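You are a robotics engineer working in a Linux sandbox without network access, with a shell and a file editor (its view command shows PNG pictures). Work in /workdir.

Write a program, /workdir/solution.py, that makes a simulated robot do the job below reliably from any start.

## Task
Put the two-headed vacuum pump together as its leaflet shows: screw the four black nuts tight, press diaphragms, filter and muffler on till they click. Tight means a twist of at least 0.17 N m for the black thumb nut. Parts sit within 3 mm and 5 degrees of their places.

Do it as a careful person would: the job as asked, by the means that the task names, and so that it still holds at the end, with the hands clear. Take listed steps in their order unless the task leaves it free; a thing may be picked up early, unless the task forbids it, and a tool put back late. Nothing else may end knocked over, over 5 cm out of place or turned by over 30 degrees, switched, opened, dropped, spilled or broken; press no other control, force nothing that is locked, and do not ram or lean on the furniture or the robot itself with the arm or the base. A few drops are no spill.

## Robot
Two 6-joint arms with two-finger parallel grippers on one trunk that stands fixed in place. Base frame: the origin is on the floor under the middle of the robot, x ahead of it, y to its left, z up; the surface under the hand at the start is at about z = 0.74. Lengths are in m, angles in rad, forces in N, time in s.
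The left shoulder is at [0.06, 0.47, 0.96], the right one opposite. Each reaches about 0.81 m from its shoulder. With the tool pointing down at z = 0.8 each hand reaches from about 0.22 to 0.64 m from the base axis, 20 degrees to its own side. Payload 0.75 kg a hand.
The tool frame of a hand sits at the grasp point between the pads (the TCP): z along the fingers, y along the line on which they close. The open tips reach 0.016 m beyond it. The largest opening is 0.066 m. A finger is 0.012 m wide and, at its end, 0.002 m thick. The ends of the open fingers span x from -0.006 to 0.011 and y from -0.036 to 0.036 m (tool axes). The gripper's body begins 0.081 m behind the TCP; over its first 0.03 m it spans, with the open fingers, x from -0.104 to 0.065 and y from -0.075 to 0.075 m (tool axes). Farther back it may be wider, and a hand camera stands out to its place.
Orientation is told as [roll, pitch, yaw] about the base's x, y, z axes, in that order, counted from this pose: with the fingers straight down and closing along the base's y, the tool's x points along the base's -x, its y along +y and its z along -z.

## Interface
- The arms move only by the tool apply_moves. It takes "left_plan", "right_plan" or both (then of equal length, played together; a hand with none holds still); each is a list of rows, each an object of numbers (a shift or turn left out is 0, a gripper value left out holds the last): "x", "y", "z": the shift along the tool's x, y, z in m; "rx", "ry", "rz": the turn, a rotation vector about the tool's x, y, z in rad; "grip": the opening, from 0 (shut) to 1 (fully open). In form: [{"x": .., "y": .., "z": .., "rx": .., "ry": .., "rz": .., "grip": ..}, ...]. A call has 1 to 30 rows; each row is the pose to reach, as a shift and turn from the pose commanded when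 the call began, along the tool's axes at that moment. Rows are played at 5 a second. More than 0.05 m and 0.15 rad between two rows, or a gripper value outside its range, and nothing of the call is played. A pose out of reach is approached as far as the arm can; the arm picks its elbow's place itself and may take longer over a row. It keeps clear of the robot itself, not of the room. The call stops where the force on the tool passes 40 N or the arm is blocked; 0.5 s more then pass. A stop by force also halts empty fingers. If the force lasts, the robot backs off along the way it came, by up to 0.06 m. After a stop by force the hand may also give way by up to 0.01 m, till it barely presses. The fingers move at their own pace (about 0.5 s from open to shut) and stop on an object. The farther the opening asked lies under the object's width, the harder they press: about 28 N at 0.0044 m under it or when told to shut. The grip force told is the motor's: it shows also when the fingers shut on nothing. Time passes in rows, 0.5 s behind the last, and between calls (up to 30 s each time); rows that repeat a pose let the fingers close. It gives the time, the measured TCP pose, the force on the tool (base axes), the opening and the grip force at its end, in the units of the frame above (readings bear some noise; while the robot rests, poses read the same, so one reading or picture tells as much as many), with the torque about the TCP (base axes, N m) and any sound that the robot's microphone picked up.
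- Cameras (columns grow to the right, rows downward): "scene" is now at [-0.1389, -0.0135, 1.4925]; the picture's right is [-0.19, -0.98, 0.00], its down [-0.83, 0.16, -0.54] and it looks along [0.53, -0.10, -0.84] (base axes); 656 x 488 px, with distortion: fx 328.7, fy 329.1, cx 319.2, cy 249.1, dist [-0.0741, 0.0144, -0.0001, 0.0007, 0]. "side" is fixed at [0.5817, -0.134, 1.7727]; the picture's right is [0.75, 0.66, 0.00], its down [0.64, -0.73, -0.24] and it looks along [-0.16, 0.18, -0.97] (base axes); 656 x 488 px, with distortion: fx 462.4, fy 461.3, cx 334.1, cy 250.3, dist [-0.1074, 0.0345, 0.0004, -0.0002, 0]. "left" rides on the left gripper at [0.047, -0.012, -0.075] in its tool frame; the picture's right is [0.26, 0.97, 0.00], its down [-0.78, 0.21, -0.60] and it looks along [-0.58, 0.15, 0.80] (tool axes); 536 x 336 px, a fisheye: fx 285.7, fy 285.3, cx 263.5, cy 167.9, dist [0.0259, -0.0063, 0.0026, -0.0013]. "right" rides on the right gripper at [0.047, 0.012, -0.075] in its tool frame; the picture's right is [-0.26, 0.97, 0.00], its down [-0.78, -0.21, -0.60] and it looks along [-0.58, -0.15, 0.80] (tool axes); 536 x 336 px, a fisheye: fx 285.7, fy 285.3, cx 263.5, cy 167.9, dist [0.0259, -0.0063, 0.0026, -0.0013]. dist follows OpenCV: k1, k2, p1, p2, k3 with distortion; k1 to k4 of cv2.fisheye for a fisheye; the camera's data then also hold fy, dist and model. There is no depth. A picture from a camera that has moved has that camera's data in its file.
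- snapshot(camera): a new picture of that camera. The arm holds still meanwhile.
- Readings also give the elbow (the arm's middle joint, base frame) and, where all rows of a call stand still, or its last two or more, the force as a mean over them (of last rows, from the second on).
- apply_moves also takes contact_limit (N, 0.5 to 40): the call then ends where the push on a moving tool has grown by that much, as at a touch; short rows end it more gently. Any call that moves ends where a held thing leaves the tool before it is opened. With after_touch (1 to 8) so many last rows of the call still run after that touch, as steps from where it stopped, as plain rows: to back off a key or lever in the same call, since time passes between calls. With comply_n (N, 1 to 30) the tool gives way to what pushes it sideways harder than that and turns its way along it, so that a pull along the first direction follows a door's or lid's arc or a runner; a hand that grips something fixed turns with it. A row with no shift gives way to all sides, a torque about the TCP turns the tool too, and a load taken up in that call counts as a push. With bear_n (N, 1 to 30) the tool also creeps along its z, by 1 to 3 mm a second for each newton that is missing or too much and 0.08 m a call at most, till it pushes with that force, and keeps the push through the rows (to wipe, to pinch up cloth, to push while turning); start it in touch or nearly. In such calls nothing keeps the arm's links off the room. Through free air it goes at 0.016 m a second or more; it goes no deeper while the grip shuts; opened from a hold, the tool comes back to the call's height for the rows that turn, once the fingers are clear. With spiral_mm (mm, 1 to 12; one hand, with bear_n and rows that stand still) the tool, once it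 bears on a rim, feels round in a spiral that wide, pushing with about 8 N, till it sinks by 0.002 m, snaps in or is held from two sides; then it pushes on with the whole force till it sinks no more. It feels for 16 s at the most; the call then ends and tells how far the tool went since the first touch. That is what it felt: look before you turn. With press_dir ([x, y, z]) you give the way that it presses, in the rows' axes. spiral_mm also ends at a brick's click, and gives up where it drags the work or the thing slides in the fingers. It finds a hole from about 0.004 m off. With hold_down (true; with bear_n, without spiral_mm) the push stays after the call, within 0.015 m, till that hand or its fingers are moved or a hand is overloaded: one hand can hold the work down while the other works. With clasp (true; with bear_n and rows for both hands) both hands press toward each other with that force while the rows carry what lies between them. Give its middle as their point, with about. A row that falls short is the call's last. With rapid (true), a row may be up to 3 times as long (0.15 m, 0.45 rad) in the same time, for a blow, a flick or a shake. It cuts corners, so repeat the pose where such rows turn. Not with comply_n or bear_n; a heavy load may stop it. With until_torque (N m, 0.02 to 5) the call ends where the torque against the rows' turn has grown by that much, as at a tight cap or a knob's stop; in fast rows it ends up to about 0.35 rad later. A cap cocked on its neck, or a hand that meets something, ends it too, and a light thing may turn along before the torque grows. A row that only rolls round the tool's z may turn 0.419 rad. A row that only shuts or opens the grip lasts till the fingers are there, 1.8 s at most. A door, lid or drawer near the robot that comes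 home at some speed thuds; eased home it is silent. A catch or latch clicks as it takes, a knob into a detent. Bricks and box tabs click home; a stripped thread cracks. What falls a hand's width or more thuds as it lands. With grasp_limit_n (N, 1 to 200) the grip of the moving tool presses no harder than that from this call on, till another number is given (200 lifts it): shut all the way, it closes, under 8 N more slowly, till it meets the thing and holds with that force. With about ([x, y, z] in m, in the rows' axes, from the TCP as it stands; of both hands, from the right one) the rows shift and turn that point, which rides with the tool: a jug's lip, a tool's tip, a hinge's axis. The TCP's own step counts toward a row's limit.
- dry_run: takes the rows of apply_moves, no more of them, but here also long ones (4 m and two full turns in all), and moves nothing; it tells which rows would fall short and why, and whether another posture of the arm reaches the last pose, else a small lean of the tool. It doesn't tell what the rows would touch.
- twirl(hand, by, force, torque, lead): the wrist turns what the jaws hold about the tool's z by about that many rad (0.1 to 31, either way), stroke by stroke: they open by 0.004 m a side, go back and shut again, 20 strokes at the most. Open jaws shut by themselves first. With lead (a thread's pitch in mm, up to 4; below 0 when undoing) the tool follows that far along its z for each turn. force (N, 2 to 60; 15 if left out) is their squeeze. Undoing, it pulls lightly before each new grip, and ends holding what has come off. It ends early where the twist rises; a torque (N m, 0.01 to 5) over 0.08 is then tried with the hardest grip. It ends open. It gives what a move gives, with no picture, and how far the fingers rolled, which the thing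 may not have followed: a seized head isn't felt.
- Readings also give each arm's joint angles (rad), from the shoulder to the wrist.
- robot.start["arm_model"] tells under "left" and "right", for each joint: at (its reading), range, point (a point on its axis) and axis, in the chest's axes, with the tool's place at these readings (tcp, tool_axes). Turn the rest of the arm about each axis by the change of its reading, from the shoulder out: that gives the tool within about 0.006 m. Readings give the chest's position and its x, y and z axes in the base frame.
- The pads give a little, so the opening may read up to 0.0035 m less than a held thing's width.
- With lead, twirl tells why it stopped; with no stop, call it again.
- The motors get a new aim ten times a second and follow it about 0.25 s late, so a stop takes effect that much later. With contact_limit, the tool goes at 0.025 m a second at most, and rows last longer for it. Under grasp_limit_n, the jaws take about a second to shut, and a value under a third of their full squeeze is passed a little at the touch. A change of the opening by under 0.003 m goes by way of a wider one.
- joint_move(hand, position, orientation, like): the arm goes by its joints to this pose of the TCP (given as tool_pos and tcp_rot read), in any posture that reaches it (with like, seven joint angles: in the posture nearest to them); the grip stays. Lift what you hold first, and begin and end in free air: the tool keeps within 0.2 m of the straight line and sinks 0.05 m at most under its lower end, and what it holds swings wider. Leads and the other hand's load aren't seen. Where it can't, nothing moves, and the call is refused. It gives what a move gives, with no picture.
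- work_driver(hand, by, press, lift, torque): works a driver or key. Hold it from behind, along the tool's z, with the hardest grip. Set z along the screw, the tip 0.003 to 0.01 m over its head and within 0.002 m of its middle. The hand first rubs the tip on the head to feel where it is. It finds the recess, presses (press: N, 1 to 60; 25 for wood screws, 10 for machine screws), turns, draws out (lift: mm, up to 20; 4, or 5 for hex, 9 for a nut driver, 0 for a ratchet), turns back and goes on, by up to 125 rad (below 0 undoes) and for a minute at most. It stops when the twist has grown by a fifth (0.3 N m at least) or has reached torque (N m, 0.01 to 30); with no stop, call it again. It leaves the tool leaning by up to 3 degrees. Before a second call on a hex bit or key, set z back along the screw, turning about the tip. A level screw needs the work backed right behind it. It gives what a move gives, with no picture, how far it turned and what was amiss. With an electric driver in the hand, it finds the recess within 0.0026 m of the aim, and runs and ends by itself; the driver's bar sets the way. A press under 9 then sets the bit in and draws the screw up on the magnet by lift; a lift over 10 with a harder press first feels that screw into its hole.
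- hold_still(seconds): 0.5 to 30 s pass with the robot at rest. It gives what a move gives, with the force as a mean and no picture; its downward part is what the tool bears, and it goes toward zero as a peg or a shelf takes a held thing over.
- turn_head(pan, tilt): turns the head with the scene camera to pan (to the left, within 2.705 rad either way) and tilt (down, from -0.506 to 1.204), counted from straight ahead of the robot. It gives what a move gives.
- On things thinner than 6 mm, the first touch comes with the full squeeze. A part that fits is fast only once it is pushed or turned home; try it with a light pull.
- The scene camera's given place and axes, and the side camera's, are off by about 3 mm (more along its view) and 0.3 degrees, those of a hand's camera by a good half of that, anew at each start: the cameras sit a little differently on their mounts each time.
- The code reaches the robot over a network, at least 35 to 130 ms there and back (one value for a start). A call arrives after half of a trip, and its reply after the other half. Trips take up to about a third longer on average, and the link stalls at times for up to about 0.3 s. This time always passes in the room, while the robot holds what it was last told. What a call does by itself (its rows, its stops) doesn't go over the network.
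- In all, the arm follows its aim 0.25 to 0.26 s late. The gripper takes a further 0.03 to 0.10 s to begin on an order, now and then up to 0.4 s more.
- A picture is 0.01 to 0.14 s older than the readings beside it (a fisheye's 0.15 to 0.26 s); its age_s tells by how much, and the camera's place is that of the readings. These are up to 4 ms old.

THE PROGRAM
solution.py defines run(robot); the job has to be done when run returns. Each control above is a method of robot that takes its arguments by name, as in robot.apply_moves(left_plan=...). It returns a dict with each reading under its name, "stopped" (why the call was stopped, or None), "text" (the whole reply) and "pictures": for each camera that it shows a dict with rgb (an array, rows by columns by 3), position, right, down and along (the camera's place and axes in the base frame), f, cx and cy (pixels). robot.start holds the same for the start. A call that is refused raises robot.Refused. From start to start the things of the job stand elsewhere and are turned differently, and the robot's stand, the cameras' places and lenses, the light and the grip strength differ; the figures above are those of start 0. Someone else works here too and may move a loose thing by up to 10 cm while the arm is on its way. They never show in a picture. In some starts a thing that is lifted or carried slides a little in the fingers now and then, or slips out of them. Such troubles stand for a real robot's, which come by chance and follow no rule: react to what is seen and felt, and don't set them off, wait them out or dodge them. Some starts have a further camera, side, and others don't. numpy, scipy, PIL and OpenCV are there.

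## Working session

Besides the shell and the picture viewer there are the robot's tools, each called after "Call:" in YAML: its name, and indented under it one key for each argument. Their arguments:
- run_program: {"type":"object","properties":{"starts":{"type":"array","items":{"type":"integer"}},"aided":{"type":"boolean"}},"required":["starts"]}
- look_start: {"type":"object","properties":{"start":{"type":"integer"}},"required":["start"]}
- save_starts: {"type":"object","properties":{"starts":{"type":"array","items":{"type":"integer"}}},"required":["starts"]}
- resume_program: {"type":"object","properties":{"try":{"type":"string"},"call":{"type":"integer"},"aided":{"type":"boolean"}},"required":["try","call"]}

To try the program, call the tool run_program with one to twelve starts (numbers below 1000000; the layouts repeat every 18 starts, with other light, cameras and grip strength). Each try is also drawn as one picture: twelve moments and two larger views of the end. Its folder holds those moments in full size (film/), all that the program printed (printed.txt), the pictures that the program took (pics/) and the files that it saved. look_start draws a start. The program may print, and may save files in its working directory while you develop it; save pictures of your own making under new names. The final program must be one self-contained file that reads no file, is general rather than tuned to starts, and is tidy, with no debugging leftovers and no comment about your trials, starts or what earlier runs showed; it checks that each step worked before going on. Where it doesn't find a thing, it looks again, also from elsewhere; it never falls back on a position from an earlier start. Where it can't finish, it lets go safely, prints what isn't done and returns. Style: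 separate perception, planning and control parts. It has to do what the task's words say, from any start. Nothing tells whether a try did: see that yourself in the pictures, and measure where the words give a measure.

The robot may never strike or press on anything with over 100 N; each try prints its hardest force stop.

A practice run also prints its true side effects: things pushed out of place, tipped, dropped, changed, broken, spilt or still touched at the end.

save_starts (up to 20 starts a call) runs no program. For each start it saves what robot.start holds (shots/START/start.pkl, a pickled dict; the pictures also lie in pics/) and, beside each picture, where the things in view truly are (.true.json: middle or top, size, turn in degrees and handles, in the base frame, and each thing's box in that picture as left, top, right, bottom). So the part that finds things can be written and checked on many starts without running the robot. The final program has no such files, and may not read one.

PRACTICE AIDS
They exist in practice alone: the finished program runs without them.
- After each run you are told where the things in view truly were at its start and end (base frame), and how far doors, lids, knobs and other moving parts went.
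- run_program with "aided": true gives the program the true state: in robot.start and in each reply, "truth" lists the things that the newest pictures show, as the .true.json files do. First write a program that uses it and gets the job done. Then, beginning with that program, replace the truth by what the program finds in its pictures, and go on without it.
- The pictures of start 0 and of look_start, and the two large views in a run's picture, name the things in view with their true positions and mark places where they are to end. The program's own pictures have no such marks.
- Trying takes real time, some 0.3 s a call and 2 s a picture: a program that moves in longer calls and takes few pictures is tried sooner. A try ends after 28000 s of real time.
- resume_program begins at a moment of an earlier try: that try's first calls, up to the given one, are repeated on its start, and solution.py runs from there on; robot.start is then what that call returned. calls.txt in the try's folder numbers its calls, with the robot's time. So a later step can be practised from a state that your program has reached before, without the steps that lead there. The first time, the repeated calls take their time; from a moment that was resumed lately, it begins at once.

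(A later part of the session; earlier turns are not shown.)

```bash
cd /workdir; cat src/e_planning.py
```

```text
# ======================================================================
# Planning
# ======================================================================

JOINTS = [0, 1, 3, 4, 5, 6]  # the third of an arm's seven readings stays at zero
WRIST_TO_TCP = 0.2
EASY_REACH = 0.575
DROOP, HOVER = 13 * MM, 20 * MM
HOOK_HEIGHT, HOOK_PITCH = 6 * MM, 0.12
RELAY_COST, STROKE_COST, HARD = 6.0, 5.0, 19.0
PAD, HEEL = np.array([4.0, 0.0, 14.0]) * MM, np.array([9.0, 0.0, 16.4]) * MM
TILTS = np.radians(np.r_[8:48:4, 48:61:3])


class ArmModel:
    """An arm's kinematics, and a running estimate of how far its tool truly lies from where it is read.

    That offset is taken as linear in errors of the joints, of the tool's mount and of the base, and in sag;
    a last term holds what is left, and fades as the hand moves on.
    """
    LEFTOVER = np.array([0.7 * MM] * 3 + [0.004] * 3)

    def __init__(self, start, side):
        model, chest = start["arm_model"][side], np.array(start["chest position"])
        self.zero, self.limits = np.array(model["at"])[JOINTS], np.array(model["range"])[JOINTS]
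        self.points, self.axes = np.array(model["point"])[JOINTS] + chest, unit(np.array(model["axis"])[JOINTS])
        self.home = Pose(model["tcp"] + chest, orthonormal(np.array(model["tool_axes"]).T))
        self.shoulder = self.points[1]
        sigma = np.r_[[0.04] * 6, [0.03] * 4, [3 * MM] * 3, [0.01] * 3, [8 * MM] * 3, [0.015] * 3, self.LEFTOVER]
        self.errors, self.doubt = np.zeros(len(sigma)), np.diag(sigma ** 2)
        for q in ([0.3, 0.8, 0.8, 0, 1.1, 0], [0.8, 0.5, 1.2, 0, 1.4, 0.7], [0.8, 0.9, 0.7, 0, 1.0, 0]):
            shift = self.terms(*self.forward(np.array(q)))[:3]
            gain = self.doubt @ shift.T @ np.linalg.inv(shift @ self.doubt @ shift.T + np.eye(3) * (12 * MM) ** 2)
            self.doubt -= gain @ shift @ self.doubt

    def forward(self, q):
        """The tool's pose as it would be read, and the Jacobian."""
        R, t, axes, points = np.eye(3), np.zeros(3), np.empty((6, 3)), np.empty((6, 3))
        for i, (axis, point) in enumerate(zip(self.axes, self.points)):
            axes[i], points[i] = R @ axis, R @ point + t
            R = R @ turn(axis * (q[i] - self.zero[i]))
            t = points[i] - R @ point
        pose = Pose(t, R) @ self.home
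        return pose, np.vstack([np.cross(axes, pose.p - points).T, axes.T])

    @staticmethod
    def terms(pose, jacobian):
        sag = jacobian[:, 1:5] * jacobian[2, 1:5] * [1, 1, 4, 4]
        return np.hstack([jacobian, sag, np.kron(np.eye(2), pose.R), np.eye(6), np.eye(6)])

    def offset(self, q):
        """The step from the read pose to the true one, and its covariance."""
        terms = self.terms(*self.forward(q))
        return terms @ self.errors, terms @ self.doubt @ terms.T

    def learn(self, q, offset, spread):
        """Takes over what a picture has told of the offset."""
        terms = self.terms(*self.forward(q))
        before = terms @ self.doubt @ terms.T
        gain = self.doubt @ terms.T @ np.linalg.inv(before)
        self.errors = self.errors + gain @ (offset - terms @ self.errors)
        self.doubt = self.doubt - gain @ (before - spread) @ gain.T

    def fade(self, travel):
        kept = np.r_[np.ones(len(self.errors) - 6), [np.exp(-travel / 0.12)] * 6]
        self.errors = self.errors * kept
        self.doubt = self.doubt * np.outer(kept, kept)
        self.doubt[-6:, -6:] += np.diag((1 - kept[-6:] ** 2) * self.LEFTOVER ** 2 + (0.12 * self.LEFTOVER) ** 2)

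    def heading(self, point):
        return np.arctan2(point[1] - self.shoulder[1], point[0] - self.shoulder[0])

    def stretch(self, pose):
        return np.linalg.norm(pose.p - WRIST_TO_TCP * pose.R[:, 2] - self.shoulder)

    def drawn_in(self, pose):
        """This pose, leant as far as it takes to bring it within reach."""
        axis = unit(np.cross(pose.R[:, 2], pose.p - self.shoulder))
        for angle in np.arange(0, 1.0, 0.02):
            leant = pose.swung(pose.p, angle * axis)
            q = self.solve(leant)
            if q is not None and self.stretch(self.forward(q)[0]) < EASY_REACH + 0.01:
                return leant
        return pose

    def passage(self, start, end, pitch):
        """The poses, about this far apart, that the tool passes as the joints swing from start to end; or None."""
        a, b = self.solve(start), self.solve(end)
        if a is None or b is None:
            return None
        count = int(max(span(start, end) / pitch, np.abs(b - a).max() / 0.08)) + 3
        return [self.forward(q)[0].moved(self.offset(q)[0]) for q in np.linspace(a, b, count)[1:-1]]

    def solve(self, target, guess=None, true=True):
        """The joint readings that put the tool at this pose (true, or as read) with elbow and wrist bent; or None."""
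        if self.stretch(target) > 0.63:
            return None
        if guess is None:
            swing = (self.heading(target.p) - self.heading(self.home.p)) * self.axes[0, 2]
            guess = [self.zero[0] + swing, 0.7, 1.0, 0.0, 1.1, 0.0]
        q = np.array(guess, float)
        for _ in range(25):
            pose, jacobian = self.forward(q)
            miss = (pose.moved(self.terms(pose, jacobian) @ self.errors) if true else pose).step_to(target)
            if np.abs(miss).max() < 2e-5:
                q[5] = wrap(q[5])
                return q if np.all((q > self.limits[:, 0]) & (q < self.limits[:, 1])) else None
            step = np.linalg.solve(jacobian.T @ jacobian + 1e-6 * np.eye(6), jacobian.T @ miss)
            q += step * min(1.0, 0.5 / np.abs(step).max())
            q[2], q[4] = max(q[2], 0.35), max(q[4], 0.1)
        return None

    def strain(self, target):
        """A cost for how awkward this pose is to the arm; infinite out of reach."""
        q = self.solve(target)
        if q is None:
            return np.inf
        stretch = self.stretch(self.forward(q)[0])
        excess = np.array([(stretch - EASY_REACH) / 0.01, (q[1] - self.limits[1, 1] + 0.08) / 0.03,
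                           (abs(q[3]) - 1.1) / 0.25, (0.6 - q[4]) / 0.2])
        return np.inf if excess.max() > 1.75 else np.sum(np.maximum(excess, 0) ** 2)


def box_points(x, y, z, pitch):
    """Points over the faces of a box (mm)."""
    cells = np.stack(np.meshgrid(*[np.linspace(a, b, int((b - a) / pitch) + 2) for a, b in (x, y, z)]), -1)
    cells = cells.reshape(-1, 3)
    return cells[np.any((cells == cells.min(0)) | (cells == cells.max(0)), 1)] * MM


def hull_points(shape, pitch):
    """Points over the faces of the box round a shape, this many mm apart."""
    return box_points(*zip(shape.low / MM, shape.high / MM), pitch)


def finger_points():
    """Points over one finger, in the tool's axes from its pad."""
    slices = []
    for back in np.r_[0:36:3, 36:97:6]:
        x = (max(-23, -1 - 0.34 * back), 9 + 0.25 * back if back < 50 else 28)
        slices.append(box_points(x, (0, min(28, 2.2 + 0.36 * back)), (16.4 - back, 16.4 - back), 4))
    return np.unique(np.vstack(slices), axis=0)


FINGER = finger_points()
HAND_BODY = np.vstack([box_points((-22, 22), (-75, 75), (-106, -81), 8), box_points((44, 66), (-24, 24), (-97, -77), 8),
                       box_points((-48, 22), (-22, 22), (-160, -106), 14),
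                       box_points((-104, -60), (-22, 22), (-150, -105), 12),
                       box_points((-30, 30), (-30, 30), (-240, -160), 20)])
TRUNK = Shape([box((-200, 215), (-700, 700), (0, 845), "black")])
ROBOT_BASE = Item(Kind("robot's base", TRUNK, 1, "dark", 0, 0), Pose())


def finger_pair(opening):
    finger = FINGER + [0, opening / 2, 0]
    return np.vstack([finger, finger * [1, -1, 1]])


def gaps(points, obstacles, reach):
    """The least distance of the points from each obstacle that they come within reach of."""
    found = []
    for item in obstacles + [ROBOT_BASE]:
        local = item.place.inv(points)
        near = np.all((local > item.shape.low - reach) & (local < item.shape.high + reach), 1)
        if near.any():
            found.append(item.shape.distance(local[near]).min())
    return found


def leeway(points, shift, obstacles, reach=0.02):
    """The least distance of the points from the obstacles while they are moved by shift, up to reach."""
    return min(gaps(np.vstack([points + share * shift for share in np.linspace(0, 1, 8)]), obstacles, reach) + [reach])


def crowding(tool, opening, obstacles):
    """A cost for how near the hand comes to other things; infinite where it would touch one."""
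    fingers, body = finger_pair(opening), tool(HAND_BODY)
    ends = fingers[:, 2] > 3 * MM
    spare = np.r_[np.array(gaps(tool(fingers[ends]), obstacles, 0.01)) - 0.8 * MM,
                  np.array(gaps(tool(fingers[~ends]), obstacles, 0.01)) - 2.5 * MM,
                  np.array(gaps(body, obstacles, 0.015) + [body[:, 2].min() - TABLE]) - 6 * MM]
    return np.inf if spare.min() < 0 else np.sum((np.maximum(0.0, 6 * MM - spare) / (3 * MM)) ** 2)


def grip_pose(hold, tilt, heading):
    """The tool's pose in the frame of a part that it holds, leaning by tilt and pointing along heading."""
    R = leaning((0, 0, 0), 0.0, tilt).R
    return level(hold.at, heading) @ Pose([-(R @ PAD)[0], 0, hold.tips - (R @ HEEL)[2]], R)


def backed_off(tool, distance):
    """The pose from which the hand comes to this one: above it and a little behind."""
    return tool.shifted(distance * unit(UP - tool.R[:, 2]))


def lean_cost(tilt, on_drive=False):
    """On the drive a steep lean costs more: the hand's camera then sees little of it."""
    return (tilt / 0.25) ** 2 + on_drive * (max(0.0, tilt - 0.7) / 0.045) ** 2


class Site:
    """A place at which an arm is to take a part up or put it down, with room to lift it by rise."""

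    def __init__(self, model, pose, obstacles, rise=0.03):
        self.model, self.pose, self.rise = model, pose, rise
        self.obstacles = [item for item in obstacles if np.linalg.norm(item.place.p - pose.p) < 0.35]
        self.known = {}

    def cost(self, tool, opening):
        """How awkward it is to stand at this pose with the fingers open, and to come and go."""
        lifted = tool.shifted(self.rise * UP)
        if max(self.model.stretch(tool), self.model.stretch(lifted)) > EASY_REACH + 0.04:
            return np.inf
        cost = 0.0
        for term in (lambda: self.model.strain(tool), lambda: crowding(tool, opening, self.obstacles),
                     lambda: self.model.strain(lifted),
                     lambda: crowding(backed_off(tool, 0.015), opening, self.obstacles)):
            if np.isfinite(cost):
                cost += term()
        return cost

    def options(self, hold, tilt):
        """The cost of each heading (in the part's frame) along which the hand can hold the part here."""
        if (hold, tilt) not in self.known:
            aside = wrap(hold.headings + self.pose.yaw - self.model.heading(self.pose.p))
            costs = {heading: 0.6 * angle ** 2 + self.cost(self.pose @ grip_pose(hold, tilt, heading), hold.opening)
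                     for heading, angle in zip(hold.headings, aside) if abs(angle) < 1.4 or len(aside) == 2}
            self.known[hold, tilt] = {heading: cost for heading, cost in costs.items() if np.isfinite(cost)}
        return self.known[hold, tilt]

    def effort(self, hold):
        """The least cost of holding the part here, the lean's included."""
        least = np.inf
        for tilt in TILTS:
            if lean_cost(tilt) < least - 1:
                least = min([least] + [lean_cost(tilt) + cost for cost in self.options(hold, tilt).values()])
        return least


class Transfer:
    """One carry of a part by one arm: the hold, the tool's pose in the part's frame, and where it is let go."""

    def __init__(self, cost, item, model, hold, grip, goal):
        self.cost, self.item, self.model, self.hold, self.grip = cost, item, model, hold, grip
        self.origin, self.goal = item.place, goal

    @property
    def is_relay(self):
        return self.goal.p[2] < TABLE + 0.01


def cheapest(plans):
    return min(filter(None, plans), key=lambda plan: plan.cost, default=None)


def easiest(pairs):
    """Those pairs of a site and a hold that an arm can manage, the easiest first."""
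    efforts = {(site, hold): site.effort(hold) for site, hold in pairs}
    return sorted((pair for pair in efforts if efforts[pair] < np.inf), key=efforts.get)


def plan_transfer(item, hold, source, goal):
    """The best way to carry a part from one site to another with this hold, or None."""
    best = None
    sites = sorted((source, goal), key=lambda site: -len(site.known))
    for tilt in TILTS:
        least = lean_cost(tilt, goal.pose.p[2] > TABLE + 0.03) + 8 * (hold is not item.kind.holds[0])
        if best and best.cost < least + 1:
            break
        if all(site.options(hold, tilt) for site in sites):
            for take, take_cost in source.options(hold, tilt).items():
                for give, give_cost in goal.options(hold, tilt).items():
                    cost = least + take_cost + give_cost
                    if (give == take or not item.kind.period) and (not best or cost < best.cost):
                        best = Transfer(cost, item, source.model, hold, grip_pose(hold, tilt, take),
                                        goal.pose @ level((0, 0, 0), give - take))
    return best


class Sweep(Site):
    """A site from which the held part is drawn along by pull."""

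    def __init__(self, model, pose, obstacles, pull):
        super().__init__(model, pose, obstacles, HOVER)
        self.pull = pull

    def cost(self, tool, opening):
        cost = super().cost(tool, opening)
        if np.isinf(cost):
            return cost
        way = [tool.shifted(share * self.pull) for share in (0.3, 0.6, 1.0)]
        return cost + self.model.strain(way[-1]) + max(crowding(each, opening, self.obstacles) for each in way)


class Raking(Transfer):
    """A carry of the link pipe, whose far elbow is set down behind a part as a hook and draws it along by pull."""

    def __init__(self, carry, part, pull):
        super().__init__(carry.cost, carry.item, carry.model, carry.hold, carry.grip, carry.goal)
        self.part, self.pull, self.hook = part, pull, -carry.hold.at


def sweeps(model, part, pull, obstacles):
    """The sites at which this arm may set the pipe down to draw a part along by pull, each with its hold."""
    back = np.arange(0.01, 0.09, MM)[:, None] * -unit(pull)
    behind = back[np.argmax(part.shape.distance(back @ part.place.R + MM * UP) > 12 * MM)]
    hook, sites = part.place.p + behind + HOOK_HEIGHT * UP, []
    for hold in BY_ELBOW:
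        side = np.sign(hold.at[1])
        for heading in model.heading(hook) + np.radians(np.arange(-60, 61, 10)):
            pose = level(hook, heading + side * np.pi / 2) @ Pose(R=turn([side * HOOK_PITCH, 0, 0])) @ Pose(hold.at)
            if leeway(pose(hull_points(PIPE.shape, 5)), pull, obstacles) > 3 * MM:
                sites.append((Sweep(model, pose, obstacles, pull), hold))
    return sites


def likenesses(kind, pose):
    """The poses that are as good as this one to a part of this kind."""
    return [pose, pose @ level((0, 0, 0), np.pi)] if kind.period == np.pi else [pose]


def free_spots(bench, item, models, shunned=None):
    """Poses with room to lay a part down, away from the shunned part; the handiest for these arms first."""
    size = (item.shape.high - item.shape.low)[:2] / (2 * MM)
    outline = box_points((-size[0] - 12, size[0] + 12), (-size[1] - 12, size[1] + 12), (0, 0), 12)
    places = np.pad(grid((0.165, 0.015), (0.32, 0.02)), ((0, 0), (0, 1))) + [0.445, 0.0, TABLE]
    if shunned:
        places = places[np.linalg.norm(places - shunned.place.p, axis=1) > 0.2]
    far = sum(np.maximum(0, np.linalg.norm((places - model.shoulder)[:, :2], axis=1) - 0.55) ** 2 for model in models)
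    cramped = np.maximum(0, 0.33 - places[:, 0]) / 0.02
    handiness = far / 0.04 ** 2 + cramped ** 2 + np.linalg.norm(places - item.place.p, axis=1) / 0.15
    spots = []
    for yaw in (np.radians([0, -25, 25, -50, 50, -75, 75]) if item.kind.period else [0.0]):
        points = places[:, None] + level((0, 0, 0), yaw)(outline)
        room = np.min([other.shape.distance(other.place.inv(points + height * UP)).min(1)
                       - 0.03 * (other is bench.drive) for other in bench.others(item)
                       for height in (5 * MM, other.kind.mark)], 0)
        cost = handiness + np.maximum(0, 0.02 - room) / 0.005 + 2 * yaw ** 2
        spots += [(cost[i], level(places[i], yaw)) for i in np.flatnonzero((room > 0) & bench.on_mat(points))]
    return [pose for _, pose in sorted(spots, key=lambda spot: spot[0])]


def elbow_room(drive_pose, place, shoulder):
    """How far the drive keeps, on average, from the last stretch of a hand's way to a place."""
    lane = place + np.linspace(0, 0.06, 7)[:, None] * unit((shoulder - place) * LEVEL) + 0.02 * UP
    return DRIVE.shape.distance(drive_pose.inv(lane)).mean()


class Errand:
    """The ways in which the arms can bring a loose part to one of its goals: sites, each with the hold to use."""

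    def __init__(self, bench, item, goals, models):
        self.bench, self.item, self.goals, self.models = bench, item, goals, models
        self.obstacles = bench.others(item)
        self.sources = [Site(model, item.place, self.obstacles) for model in models]

    @classmethod
    def to_seat(cls, bench, item, seat, models):
        goals = [(Site(model, pose, bench.others(item), seat.mouth + HOVER - 6 * MM), item.kind.holds[0])
                 for model in models for pose in likenesses(item.kind, bench.drive.pose @ seat.pose)]
        return cls(bench, item, goals, models)

    def direct(self):
        """The carry straight to a goal, or None."""
        return cheapest(plan_transfer(self.item, hold, source, goal)
                        for source in self.sources for goal, hold in self.goals if source.model is goal.model)

    def relay(self, shunned=None):
        """The carry to a spot on the mat from which the part can go on; its cost counts both carries."""
        item, relays = self.item, []
        takers = easiest((source, hold) for source in self.sources for hold in item.kind.holds)
        goals = easiest(self.goals)
        if not takers or not goals:
            return None
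        spots = free_spots(self.bench, item, {takers[0][0].model, goals[0][0].model}, shunned)
        for count, spot in enumerate(spots[:60] + spots[60:660:5]):
            onward = {model: Site(model, spot, self.obstacles) for model in self.models}
            second = cheapest(plan_transfer(item, hold, onward[goal.model], goal) for goal, hold in goals)
            first = second and cheapest(plan_transfer(item, hold, source, Site(source.model, pose, self.obstacles))
                                        for source, hold in takers for pose in likenesses(item.kind, spot))
            if first:
                first.cost += second.cost + RELAY_COST
                relays.append(first)
            if len(relays) == 5 or (relays and count > 80):
                break
        return cheapest(relays)

    def effort(self, obstacles):
        """How hard the part would be to take up among these obstacles."""
        return min(Site(source.model, source.pose, obstacles).effort(hold)
                   for source in self.sources for hold in self.item.kind.holds)

    def drive_shift(self):
        """Where the drive would leave the most room beside the part, without touching another."""
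        drive, place = self.bench.drive, self.item.place.p
        shoulder = min((model.shoulder for model in self.models), key=lambda p: np.linalg.norm(p - place))
        foot = box_points(*zip(drive.shape.low[:2] / MM, drive.shape.high[:2] / MM), (3, 3), 8)
        best, best_worth = drive.pose, -np.inf
        for shift in grid((0.04, 0.005), (0.04, 0.005)):
            pose = self.bench.origin.shifted([*shift, 0])
            if np.hypot(*shift) < 0.041 and shift[0] <= 0:
                room = np.clip(gaps(pose(foot), self.bench.loose(), 0.04) + [0.04], 0, 0.04)
                worth = elbow_room(pose, place, shoulder) + 0.5 * shift[0] - 0.3 * np.sum(0.04 - room)
                if room.min() > 4 * MM and worth > best_worth:
                    best, best_worth = pose, worth
        return best

    def pulls(self):
        """The free slides of the part that end with more room for a hand, each with that arm; the best first."""
        item, points, found = self.item, self.item.place(hull_points(self.item.shape, 8)), []
        for pull in np.pad(grid((0.06, 0.015), (0.14, 0.02)), ((0, 0), (0, 1))):
            room, place = leeway(points + 0.3 * pull, 0.7 * pull, self.obstacles), item.place.p + pull
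            for model in self.models if room > 3 * MM and np.linalg.norm(pull) > 0.03 else ():
                beyond = max(0.0, np.linalg.norm((place - model.shoulder) * LEVEL) - 0.68)
                worth = min(elbow_room(self.bench.drive.pose, place, model.shoulder), 0.05) - beyond + 0.5 * room
                found.append((worth - 0.1 * np.linalg.norm(pull), model, pull + 0.015 * unit(pull)))
        return [(model, pull) for _, model, pull in sorted(found, key=lambda each: -each[0])]

    def raking(self):
        """The raking that brings the part within the hands' reach, or the carry of the pipe that prepares it."""
        bench, item, errands = self.bench, self.item, []
        pipe = next((other for other in bench.loose([PIPE]) if other is not item), None)
        for model, pull in self.pulls()[:48] if pipe else ():
            goals = easiest(sweeps(model, item, pull, [other for other in self.obstacles if other is not pipe]))
            if goals and len(errands) < 10:
                errands.append(Errand(bench, pipe, goals, self.models))
                carry = errands[-1].direct()
                if carry:
                    return Raking(carry, item, pull)
        return next(filter(None, (errand.relay(item) for errand in errands[::4])), None)

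    def shifting(self):
        """The slide of the drive that makes room beside the part, or None."""
        drive, loose, goal = self.bench.drive, self.bench.loose(), self.drive_shift()
        if np.linalg.norm(goal.p - drive.pose.p) < 0.01:
            return None
        return cheapest(plan_transfer(drive, hold, Site(model, drive.pose, loose), Site(model, goal, loose))
                        for model in self.models for hold in BY_BLOCK)

    def clearing(self):
        """The carry of a neighbour, or the slide of the drive, that makes the part easier to take up; or None."""
        bench, drive = self.bench, self.bench.drive
        gains = {other: self.effort([each for each in self.obstacles if each is not other]) for other in bench.loose()
                 if 0 < np.linalg.norm(other.place.p - self.item.place.p) < 0.17}
        gains[drive] = self.effort([each for each in self.obstacles if drive not in each.lineage]
                                   + [Item(DRIVE, self.drive_shift())])
        other = min(gains, key=gains.get)
        if gains[other] >= self.effort(self.obstacles) - RELAY_COST:
            return None
        return self.shifting() if other is drive else self.removal(other, self.item)

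    def removal(self, other, shunned):
        """The carry of another part to a spot well away from the shunned one, or None."""
        return Errand.to_seat(self.bench, other, nearest_seat(self.bench, other), self.models).relay(shunned)

    def opening_up(self):
        """The slide of the drive that makes room for raking; first the pipe is carried off, if that would hem it in."""
        drive = self.bench.drive
        near = [pipe for pipe in self.bench.loose([PIPE]) if np.linalg.norm(pipe.place.p - drive.place.p) < 0.14]
        return (near and self.removal(near[0], drive)) or self.shifting()


def nearest_seat(bench, item):
    return min((seat for seat in SEATS if seat.kind is item.kind),
               key=lambda seat: np.linalg.norm(bench.drive.pose(seat.pose.p) - item.place.p))


def plan_fetch(bench, item, seat, models, detour=False):
    """The next carry that helps a loose part to its seat: there, to a handier spot, or of something in its way."""
    errand = Errand.to_seat(bench, item, seat, models)
    plan = (detour and errand.relay()) or errand.direct()
    if not plan or plan.cost > 2 * RELAY_COST:
        plan = cheapest([plan, errand.relay()])
    if not plan or (plan.cost > HARD and errand.effort(errand.obstacles) > 0.8 * HARD):
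        plan = errand.clearing() or plan
    return plan or errand.raking() or errand.opening_up()


def plan_push(bench, item, touch, models):
    """The best way to set the closed fingertips on a spot of a fitted part, or None."""
    sites = [Site(model, level(item.place.p, item.place.yaw), bench.others(item), 0.015) for model in models]
    return cheapest(plan_transfer(item, touch, site, site) for site in sites)


class Strokes:
    """How an arm turns a nut: leaning by tilt, it swings clockwise from the heading first to the heading last.

    advance: how far one stroke brings a free nut down.
    """

    def __init__(self, model, tilt, first, last):
        self.model, self.grip, self.first, self.last = model, grip_pose(NUT.holds[0], tilt, 0.0), first, last
        self.width = first - last
        self.cost, self.advance = 2.5 * tilt - self.width, PITCH * (self.width - 0.12) / (2 * np.pi)

    def needed(self, height):
        """How many strokes surely bring a nut down by this height; each may lose turn as the pads find its flats."""
        return int(2 * np.pi * height / PITCH / max(self.width - 0.33, self.width / 2)) + 1

    def tool_at(self, nut, heading):
        return level(nut.place.p, heading) @ self.grip


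def plan_strokes(bench, nut, seat, models):
    """The widest and most upright strokes with which a hand can turn this nut all the way down, or None."""
    hold, headings, plans = NUT.holds[0], np.radians(np.arange(-72, 73, 4)), []
    for model in models:
        pose = level(bench.drive.pose(seat.pose.p), model.heading(nut.place.p))
        site = Site(model, pose, bench.others(nut), THREAD)
        for tilt in TILTS[:9]:
            tools = [pose @ grip_pose(hold, tilt, heading) for heading in headings]
            easy = np.r_[False, [site.cost(tool, hold.opening) < STROKE_COST for tool in tools], False]
            plans += [Strokes(model, tilt, pose.yaw + headings[high - 1], pose.yaw + headings[low])
                      for low, high in np.flatnonzero(np.diff(easy)).reshape(-1, 2) if high - low > 5]
    return cheapest(plans)


def plan_route(model, start, end, opening, load, obstacles):
    """The poses over start and over end between which the hand can swing by its joints, as low as there is room.

    load is the part that it carries, or None. Room is kept below, since the arm sags and a load may slide.
    """
    points = np.vstack([finger_pair(opening), HAND_BODY])[::2]
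    if load:
        points = np.vstack([points, load.pose(hull_points(load.shape, 5))])

    def raised(tool, height):
        rise = max(0.0, height - tool(points)[:, 2].min())
        return model.drawn_in(tool.shifted(rise * UP - 0.25 * rise * unit(tool.R[:, 2] * LEVEL)))

    def room(tool):
        return min(gaps(np.vstack([tool(points), tool(points) - DROOP * UP]), obstacles, 8 * MM) + [8 * MM])

    margin = np.clip(min(room(start), room(end)) - MM, 3 * MM, 6 * MM)
    for height in TABLE + np.arange(0.025 if load else 0.055, 0.17, 0.01):
        way = raised(start, height), raised(end, height)
        passage = model.passage(*way, 8 * MM)
        if passage and all(tool(points)[:, 2].min() > TABLE + 0.02 and room(tool) > margin for tool in passage):
            break
    return way
```

```bash
cd /workdir; cat src/f_control.py src/g_handling.py
```

```text
# ======================================================================
# Control: one arm
# ======================================================================

FULL_OPENING = 0.066
ROW_TIME = 0.2
STIFFNESS = np.array([90.0, 170.0, 350.0, 20.0, 50.0, 15.0])  # N m per rad that a joint trails its order


def eased(rows):
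    """Shares of a move, row by row, with a soft start and end."""
    s = np.arange(1, rows + 1) / rows
    return s * s * (3 - 2 * s)


class Arm:
    """Moves one arm. Its joints stick and sag, so each is told to go farther by the lag that it shows.

    q: the joints as read. order: as last told, of which push is meant to press. adrift: that order is uncertain.
    twist: the torque that the hand bears about the upright, the joints' friction included.
    """

    def __init__(self, robot, side):
        self.robot, self.side = robot, side
        self.model = ArmModel(robot.start, side)
        self.tool, self.reading = Body(Pose()), None
        self.trim, self.push, self.burden, self.sounds = np.zeros((2, 6)), np.zeros(6), 0.0, ""
        self.take_in(robot.start)
        self.first_picture, self.camera = robot.start["pictures"][side], None
        self.mount = self.reading.inv @ camera_pose(self.first_picture)
        self.order, self.adrift = self.q + self.lag(self.q).mean(0), True

    def take_in(self, reply):
        """Updates what is known of the arm from a reply; the tool's position refines the coarser joint readings."""
        value = {name: reply[f"{self.side}_{name}"] for name in
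                 ("tool_pos", "tcp_rot", "joint angles", "grip_width", "wrist_torque")}
        reading = Pose(value["tool_pos"], Rotation.from_euler("xyz", value["tcp_rot"]).as_matrix() @ TOOL_DOWN)
        q = np.array(value["joint angles"])[JOINTS]
        pose, jacobian = self.model.forward(q)
        weight = np.repeat([3.0 / MM, 1.0], 3)
        slope = jacobian * weight[:, None]
        self.q = q + np.linalg.solve(slope.T @ slope + np.eye(6), slope.T @ (pose.step_to(reading) * weight))
        if self.reading is not None:
            self.model.fade(span(self.reading, reading))
        self.reading, self.opening, self.stopped = reading, value["grip_width"], reply.get("stopped")
        self.sounds += "".join(line for line in reply.get("text", "").splitlines() if line.startswith("heard"))
        self.twist = value["wrist_torque"][2]
        self.tool.pose = reading.moved(self.model.offset(self.q)[0])

    def lag(self, q):
        """By how much the order leads each joint as it turns down (first row) and up (second row)."""
        rise = self.model.forward(q)[1][2]
        lever, sag = abs(rise[1]), rise * self.burden / STIFFNESS
        return self.trim + sag + 1e-3 * np.array([[-2.0, -17 - 54 * lever, -14.0, -2.0, -3.0, -2.0],
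                                                  [2.3, 5 - 17 * lever, -1.0, 2.5, 2.0, 2.0]])

    def play(self, orders, opening=None, **options):
        """Sends joint orders as tool moves, with one opening for all or one each. Returns whether all were played."""
        rows, grips = [self.order], [None]
        longest = 3.0 if options.get("rapid") else 1.0
        for order, grip in zip(orders, np.broadcast_to(opening, len(orders))):
            step = self.model.forward(rows[-1])[0].step_to(self.model.forward(order)[0])
            count = int(max(np.linalg.norm(step[:3]) / 0.045, np.linalg.norm(step[3:]) / 0.13) / longest) + 1
            rows += list(np.linspace(rows[-1], order, count + 1)[1:])
            grips += [grip] * count
        poses = [self.model.forward(q)[0] for q in rows]
        for first in range(0, len(rows) - 1, 30):
            plan = []
            for pose, grip in zip(poses[first + 1:first + 31], grips[first + 1:]):
                local = poses[first].inv @ pose
                plan.append(dict(zip(("x", "y", "z", "rx", "ry", "rz"), np.r_[local.p, turn_vector(local.R)].tolist())))
                if grip is not None:
                    plan[-1]["grip"] = float(np.clip(grip / FULL_OPENING, 0, 1))
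            try:
                self.take_in(self.robot.apply_moves(**{self.side + "_plan": plan}, **options))
            except self.robot.Refused as refusal:
                raise Trouble(f"a move was refused ({refusal})") from refusal
            self.order = rows[first + len(plan)]
            if self.stopped or np.abs(self.order - self.q).max() > 0.3:
                self.order, self.push, self.adrift = self.q + np.clip(0, *self.lag(self.q)), np.zeros(6), True
                return False
        return True

    def follow(self, path, free=True, lead_in=0, rest=0, push=None, **options):
        """Takes the joints along a path of readings; with push, they are told to go farther by so much.

        free: nothing is touched, so the miss tells of the lag. lead_in: rows that first take up the joints' slack.
        rest: rows that stand still at the end.
        """
        low, high = self.lag(self.q)
        share = np.clip((self.order - self.push - self.q - low) / (high - low), 0, 1)
        orders, before, push = [], self.q, np.zeros(6) if push is None else push
        if lead_in:
            share = np.clip(share + (path[len(path) // 3] - before + push) / 0.7e-3, 0, 1)
            orders = [before + low + share * (high - low) + self.push] * lead_in
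        if np.ndim(push) < 2:
            push = np.linspace(self.push, push, len(path) + 1)[1:]
        for q, self.push in zip(path, push):
            share = np.clip(share + (q - before) / 0.7e-3, 0, 1)
            low, high = self.lag(q)
            orders.append(q + low + share * (high - low) + self.push)
            before = q
        done = self.play(orders + orders[-1:] * rest, **options)
        held_up = self.model.forward(self.q)[1][2] @ (self.q - path[-1]) > 6 * MM
        if done and free and not self.adrift and not held_up:
            driven = np.array([share == 0, share == 1])
            self.trim += np.clip(path[-1] - self.q, -0.01, 0.01) * (0.11 * driven.any(0) + 0.05 * driven)
        return done

    def joints_for(self, pose, near=None):
        q = self.model.solve(pose, near)
        if q is None:
            raise Trouble("a pose is out of reach")
        return q

    def glide(self, target, speed=0.08, **options):
        """Moves the tool along a straight line to a true pose."""
        start, goal = self.model.forward(self.q)[0], self.joints_for(target, self.q)
        step = start.step_to(self.model.forward(goal)[0])
        path = [self.q]
        for s in eased(int(span(self.tool.pose, target) / (speed * ROW_TIME)) + 1):
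            q = self.model.solve(start.moved(s * step), path[-1], true=False)
            path.append(self.q + s * (goal - self.q) if q is None else q)
        return self.follow(path[1:], **options)

    def withdraw(self, distance, speed, **options):
        """Draws the hand up and back."""
        self.glide(self.model.drawn_in(backed_off(self.tool.pose, distance)), speed, free=False, **options)

    def trace(self, poses, **options):
        """Moves the tool through these true poses, one a row."""
        path = [self.q]
        for pose in poses:
            path.append(self.joints_for(pose, path[-1]))
        return self.follow(path[1:], **options)

    def swing(self, target, **options):
        """Moves by the joints, through free air."""
        goal = self.joints_for(target)
        rows = max(np.linalg.norm(target.p - self.tool.pose.p) / 0.028, np.abs(goal - self.q).max() / 0.14)
        done = self.follow([self.q + s * (goal - self.q) for s in eased(int(rows) + 2)], free=False, **options)
        return done and self.arrive(target)

    def fly(self, target, speed, **options):
        """Moves along a straight line, through free air."""
        return self.glide(target, speed, **options) and self.arrive(target)

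    def arrive(self, target):
        """Ends a move through free air. A hand that is far off has lost track of its orders, and is anchored anew."""
        if self.adrift or np.linalg.norm(self.tool.pose.p - target.p) > 7 * MM:
            self.anchor(self.joints_for(target))
        return np.linalg.norm(self.tool.pose.p - target.p) < 0.03

    def anchor(self, q):
        """Gives the arm an absolute order, so that it is known again what the next rows start from."""
        order, self.adrift = q + self.lag(q).mean(0), True
        pose = self.model.forward(order)[0]
        angles = Rotation.from_matrix(pose.R @ TOOL_DOWN).as_euler("xyz")
        try:
            self.take_in(self.robot.joint_move(hand=self.side, position=pose.p.tolist(), orientation=angles.tolist(),
                                               like=np.insert(order, 2, 0.0).tolist()))
        except self.robot.Refused:
            return
        self.order, self.push, self.adrift = order, np.zeros(6), False

    def jacobian(self, focus):
        """How the tool shifts at the point focus (in its own frame), and how it turns, with each joint."""
        jacobian = self.model.forward(self.q)[1]
        jacobian[:3] += np.cross(jacobian[3:].T, self.tool.pose.R @ focus).T
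        return jacobian

    def miss(self, target, focus):
        """The step that would bring the tool to the target, taken at the point focus (in the tool's frame)."""
        return np.r_[target(focus) - self.tool.pose(focus), self.tool.pose.step_to(target)[3:]]

    def settle(self, target, tolerance, focus=PAD, tries=3):
        """Corrects the pose in small steps, by the light joints where they can do it."""
        for _ in range(tries):
            miss = self.miss(target, focus)
            if np.all(np.abs(miss) < tolerance):
                return True
            slope = self.jacobian(focus) / tolerance[:, None]
            for free in ([0, 3, 4, 5], [0, 1, 3, 4, 5], range(6)):
                step = np.zeros(6)
                step[free] = np.linalg.solve(slope[:, free].T @ slope[:, free] + np.eye(len(free)) / 0.03 ** 2,
                                             slope[:, free].T @ (miss / tolerance))
                if np.abs(miss / tolerance - slope @ step).max() < 0.6:
                    break
            if not self.follow([self.q + step], rest=1):
                break
        return bool(np.all(np.abs(self.miss(target, focus)) < tolerance))

    def yielding(self, force):
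        """How much farther the joints must be told to go for the fingertips to press with this force."""
        return self.jacobian(PAD)[:3].T @ force / STIFFNESS

    def press(self, force, rows=3):
        """Bears down with this force where the tool stands."""
        self.follow([self.q] * rows, free=False, lead_in=1, rest=1, push=self.yielding(-force * UP))

    def feel_round(self, focus, centre, reach):
        """Keeps the push and rubs the point focus to and fro over a level patch round centre, by the lighter joints."""
        outward = level((0, 0, 0), self.model.heading(self.tool.pose.p))
        rows = np.arange(1, 29)
        along = np.sin(rows * np.pi / 2) * np.minimum(1, np.minimum(rows, 29 - rows) / 3)
        across = 1.5 * np.sin(rows * np.pi / 14)
        light = np.linalg.pinv(self.jacobian(focus)[:3] * [1, 0, 1, 0.5, 1, 0]) * np.array([[1, 0, 1, 0.5, 1, 0]]).T
        patch = outward(reach * np.column_stack([along, across, 0 * rows])) + (centre - self.tool.pose(focus)) * LEVEL
        self.follow(self.q + patch @ light.T, free=False, rest=1, push=self.push)

    @property
    def clicked(self):
        """Whether a catch was heard to take, and not to let go since."""
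        return self.sounds.rfind("snap") > self.sounds.rfind("pop")

    @property
    def empty(self):
        """Whether fingers that were told to shut have lost what they held."""
        return self.opening < 4 * MM or "left the tool" in (self.stopped or "")

    def grip(self, opening, **options):
        self.play([self.order], opening, **options)

    def view(self):
        """A new picture from the hand. The first one, taken with open fingers, also tells how the camera sits."""
        picture = self.robot.snapshot(camera=self.side)["pictures"][self.side]
        if self.camera is None:
            self.mount = find_mount([self.first_picture, picture], self.mount, self.opening)
            self.camera = Camera(picture, self.mount, self.tool)
        fingers = finger_mask(Lens(picture), self.mount, self.opening, picture["rgb"].shape[:2], 4)
        return View(picture, self.camera, fingers)

    def slack(self):
        return np.linalg.cholesky(self.model.offset(self.q)[1])

    def learn(self):
        """Keeps what the last fit has told of the tool's true pose."""
        self.model.learn(self.q, self.reading.step_to(self.tool.pose), self.tool.spread)


# ======================================================================
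# Control: looking, carrying and laying down
# ======================================================================

# By how much the tool may miss a pose: three shifts and three turns.
POISED = np.array([2 * MM, 2 * MM, 4 * MM, 0.04, 0.04, 0.04])
ROUGH = np.array([1.5 * MM, 1.5 * MM, 1.5 * MM, 0.03, 0.03, 0.03])
CENTRED = np.array([0.7 * MM, 0.7 * MM, 1.5 * MM, 0.03, 0.03, 0.03])
FINE = np.array([0.6 * MM, 0.6 * MM, 2.0 * MM, 0.025, 0.025, 0.01])

HEAD_PLAY = np.array([10 * MM] * 3 + [0.015] * 3)

# Steps from which a poorly seen part is sought anew: one in the fingers, one on the drive, one on the mat.
SLIDES = np.outer([0, -3, -6, -9, -12, -16, 3], np.eye(6)[2]) * MM
LIFTS = np.outer([0, 3, 6, 10, 15, 20], np.eye(6)[2]) * MM
NUDGES = np.vstack([np.outer([0, 4, -4, 9, -9, 15, -15], np.eye(6)[0]), np.outer([4, -4, 8, -8], np.eye(6)[1])]) * MM


class Handler:
    """Looks, gets about, and takes parts up and puts them down, with one arm at a time."""

    def __init__(self, robot):
        self.robot, self.bench = robot, Bench()
        self.arms = [Arm(robot, side) for side in ("left", "right")]
        self.models = [arm.model for arm in self.arms]
        self.busy, self.scene, self.gripped = None, None, 0.0

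    def look(self, arm, searches=NARROW, sweep=0.0, at=None):
        """Takes a picture from the hand and updates all that it shows; the part at is sought more widely."""
        view = arm.view()
        if sweep:
            sweep_aim(view, self.bench.items, arm.tool, sweep)
        self.bench.track(view, arm.tool, arm.slack(), searches)
        arm.learn()
        if self.bench.astray:
            self.bench.seek_drive(view, 0.03, 0.15)
        if at and at.support < 0.7:
            nudges = NUDGES @ np.kron(np.eye(2), at.place.R.T)
            refit(view, self.bench.items, at, SLIDES if at.parent is arm.tool else LIFTS if at.parent else nudges)
        self.bench.review(view)
        return view

    def overlook(self):
        """Looks over the whole bench from the head, with both arms out of the way."""
        self.use(None)
        picture = self.robot.snapshot(camera="scene")["pictures"]["scene"]
        self.scene = self.scene or Camera(picture, camera_pose(picture))
        view = View(picture, self.scene)
        if self.bench.drive:
            self.bench.track(view, self.scene, np.diag(HEAD_PLAY), NARROW)
            if self.bench.astray:
                self.bench.seek_drive(view, 0.1, 0.4)
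        self.bench.review(view)
        self.bench.map_ground(view)

    def get_ready(self):
        """Clears the head's view, finds the parts and learns both hands' true places."""
        for arm in self.arms:
            self.park(arm)
        for pan, tilt in ((0.0, 0.85), (0.2, 0.95), (-0.2, 0.75)):
            self.robot.turn_head(pan=pan, tilt=tilt)
            self.robot.hold_still(seconds=0.5)
            self.scene = None
            self.overlook()
            if self.bench.drive:
                break
        else:
            raise Trouble("the pump drive is not to be seen")
        for arm in reversed(self.arms):
            self.calibrate(arm)

    def calibrate(self, arm):
        """Looks at the drive from three sides, which tells how far the hand lies from where it is read."""
        self.use(arm)
        centre = self.bench.drive.pose.p
        for back, height, swing, tilt, sweep in ((0.17, 0.2, 0.0, 0.1, 0.12), (0.11, 0.16, -0.5, 0.4, 0.04),
                                                 (0.11, 0.16, 0.5, 0.4, 0.04)):
            heading = arm.model.heading(centre) + swing
            self.travel(arm, leaning(level(centre, heading)([-back, 0, height]), heading, tilt))
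            self.look(arm, WIDE, sweep)

    def find(self, kind):
        """The loose parts of this kind; where none is known, looks again from the head and from both hands."""
        if not self.bench.loose([kind]):
            self.overlook()
        for arm, side in zip(self.arms, (1, -1)):
            for x, y, heading, tilt in ((0.45, 0.2, -0.3, 0.1), (0.3, 0.12, -0.5, -0.1), (0.5, 0.18, -1.0, 0.5)):
                if not self.bench.loose([kind]):
                    self.use(arm)
                    self.travel(arm, leaning([x, side * y, TABLE + 0.2], side * heading, tilt))
                    self.look(arm, WIDE)
        return self.bench.loose([kind])

    def load(self, arm):
        return next((item for item in self.bench.items if item.parent is arm.tool), None)

    def travel(self, arm, target, opening=None):
        """Up, across and down to a pose."""
        load = self.load(arm)
        rise, over = plan_route(arm.model, arm.tool.pose, target, max(arm.opening, opening or 0), load,
                                self.bench.others(load))
        direct = span(over, target) <= 3 * MM
        if not ((span(arm.tool.pose, rise) <= 3 * MM or arm.fly(rise, 0.12, free=False))
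                and arm.swing(over, opening=opening, rest=int(direct)) and (direct or arm.fly(target, 0.1, rest=1))):
            self.check_grip(arm)
            raise Trouble("the hand was stopped on its way")

    def park(self, arm):
        if arm.tool.pose.p[2] < TABLE + 0.16:
            arm.withdraw(TABLE + 0.17 - arm.tool.pose.p[2], 0.12)
        arm.swing(Pose([0.3, np.sign(arm.model.shoulder[1]) * 0.34, TABLE + 0.26], TOOL_DOWN), opening=FULL_OPENING)

    def use(self, arm):
        """Makes way for this arm, or for none."""
        if self.busy not in (arm, None):
            self.park(self.busy)
        self.busy = arm

    def arm_for(self, plan):
        self.use(self.arms[self.models.index(plan.model)])
        return self.busy

    def check_place(self, arm, item, expected, searches=NARROW):
        """Looks whether a part is still where the hand is going for it."""
        like = Likeness(self.look(arm, searches, at=item), item, self.bench.items)
        belied = (item.edges > 20 and item.support < 0.35) or (like.seen > 0.4 and like.inside < 0.5)
        if belied and item in self.bench.loose():
            self.bench.items.remove(item)
        if item not in self.bench.items or span(expected, item.place) > 0.02:
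            raise Trouble(f"the {item.kind.name} is no longer where it was")

    def close_in(self, arm, item, grip, opening):
        """Brings the open fingers round a part."""
        expected = item.place
        self.travel(arm, arm.model.drawn_in(backed_off(expected @ grip, 0.04)), opening)
        self.check_place(arm, item, expected, WIDE)
        arm.glide(backed_off(item.place @ grip, 0.014), 0.05, rest=1)
        self.check_place(arm, item, expected)
        arm.settle(backed_off(item.place @ grip, 0.014), POISED, tries=2)
        arm.glide((item.place @ grip).shifted(2 * MM * UP), 0.04, lead_in=1)
        arm.settle(item.place @ grip, ROUGH)
        self.check_place(arm, item, expected)
        arm.settle(item.place @ grip, CENTRED, tries=2)

    def take(self, arm, plan):
        """Grips a part, and checks its width between the pads."""
        item = plan.item
        self.close_in(arm, item, plan.grip, plan.hold.opening)
        arm.grip(0.0)
        if abs(arm.opening + MM - plan.hold.width) > 3.5 * MM:
            raise Trouble(f"the fingers did not close on the {item.kind.name}")
        item.attach(arm.tool, HELD)
        arm.burden = item.kind.weight
        self.note_grip(arm, item, plan.hold)

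    def note_grip(self, arm, item, hold):
        """Keeps the width of the grip, whose middle now lies midway between the pads."""
        self.gripped, item.pose = arm.opening, item.pose.shifted([0, -item.pose(hold.at)[1], 0])

    def check_grip(self, arm):
        """Feels by the opening whether the part has left the fingers, or has slid down till they caught it anew."""
        load = self.load(arm)
        if load and arm.empty:
            self.bench.items.remove(load)
            arm.burden = 0.0
            raise Trouble(f"the {load.kind.name} slipped out of the fingers")
        if load and arm.opening < self.gripped - 8 * MM:
            load.pose = load.pose.shifted(-0.016 * UP @ arm.tool.pose.R)
            self.note_grip(arm, load, min(load.kind.holds, key=lambda hold: abs(hold.width - arm.opening)))
            raise Trouble(f"the {load.kind.name} has slid down in the fingers")

    def check_load(self, arm, plan, searches=NARROW):
        """Looks whether the part is still in the fingers, and how it sits there."""
        self.check_grip(arm)
        self.look(arm, searches, at=plan.item)

    def let_go(self, arm, plan, parent, play, push=0.0):
        arm.burden = 0.0
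        arm.press(push, 2)
        arm.grip(plan.hold.opening)
        plan.item.attach(parent, play)

    def back_off(self, arm, item):
        arm.withdraw(0.04, 0.07, lead_in=1, rest=1)
        return self.look(arm, at=item)

    def lay_down(self, arm, plan, goal):
        """Sets the held part on the mat and draws the hand back."""
        item = plan.item
        self.travel(arm, goal.shifted(0.015 * UP) @ item.pose.inv)
        self.check_load(arm, plan, WIDE)
        arm.glide(goal.shifted(-2 * MM * UP) @ item.pose.inv, 0.04, free=False, lead_in=1, rest=1)
        if goal is not plan.origin and item.place.p[2] > TABLE + 9 * MM:
            raise Trouble(f"something lies where the {item.kind.name} was to go")
        self.let_go(arm, plan, None, LYING)
        item.pose = level([*item.pose.p[:2], TABLE], item.pose.yaw)
        self.back_off(arm, item)

    def rake(self, arm, plan):
        """Draws a part along with the far elbow of the held pipe, and lays the pipe back."""
        pipe, part, expected = plan.item, plan.part, plan.part.place

        def tool_at(shift):
            return plan.goal.shifted(part.place.p - expected.p + shift) @ pipe.pose.inv

        self.travel(arm, tool_at(HOVER * UP))
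        self.check_load(arm, plan)
        self.check_place(arm, part, expected, WIDE)
        arm.settle(tool_at(HOVER * UP), POISED, pipe.pose(plan.hook))
        arm.glide(tool_at(0.0), 0.03, lead_in=1)
        arm.settle(tool_at(0.0), ROUGH, pipe.pose(plan.hook))
        end = tool_at(plan.pull)
        self.bench.items.remove(part)
        arm.glide(end, 0.03, free=False, lead_in=1)
        arm.glide(end.shifted(0.03 * UP - 0.005 * unit(plan.pull)), 0.05, lead_in=1, rest=1)
        self.check_load(arm, plan)
        self.lay_down(arm, plan, plan.origin)

    def shift_drive(self, arm, plan):
        """Slides the drive over the mat."""
        drive = plan.item
        self.take(arm, plan)
        for _ in range(3):
            left = (plan.goal.p - drive.place.p) * LEVEL
            if np.linalg.norm(left) > 4 * MM:
                arm.glide(arm.tool.pose.shifted(left), 0.03, free=False, lead_in=1, rest=1,
                          push=arm.yielding(8 * unit(left)))
        self.let_go(arm, plan, None, GUESSED)
        drive.pose = level([*drive.pose.p[:2], TABLE], drive.pose.yaw)
        self.back_off(arm, drive)
        drive.play = STANDING

    def free_hand(self, plan):
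        """After a step that failed: puts back what the hand holds, and draws it away."""
        arm = self.busy
        for _ in range(3):
            try:
                if self.load(arm):
                    return self.lay_down(arm, plan, plan.origin)
                arm.grip(max(arm.opening, plan.hold.opening))
                return self.back_off(arm, None)
            except Trouble as trouble:
                print(f"While letting go: {trouble}.")
        raise Trouble("the hand cannot be freed")
```

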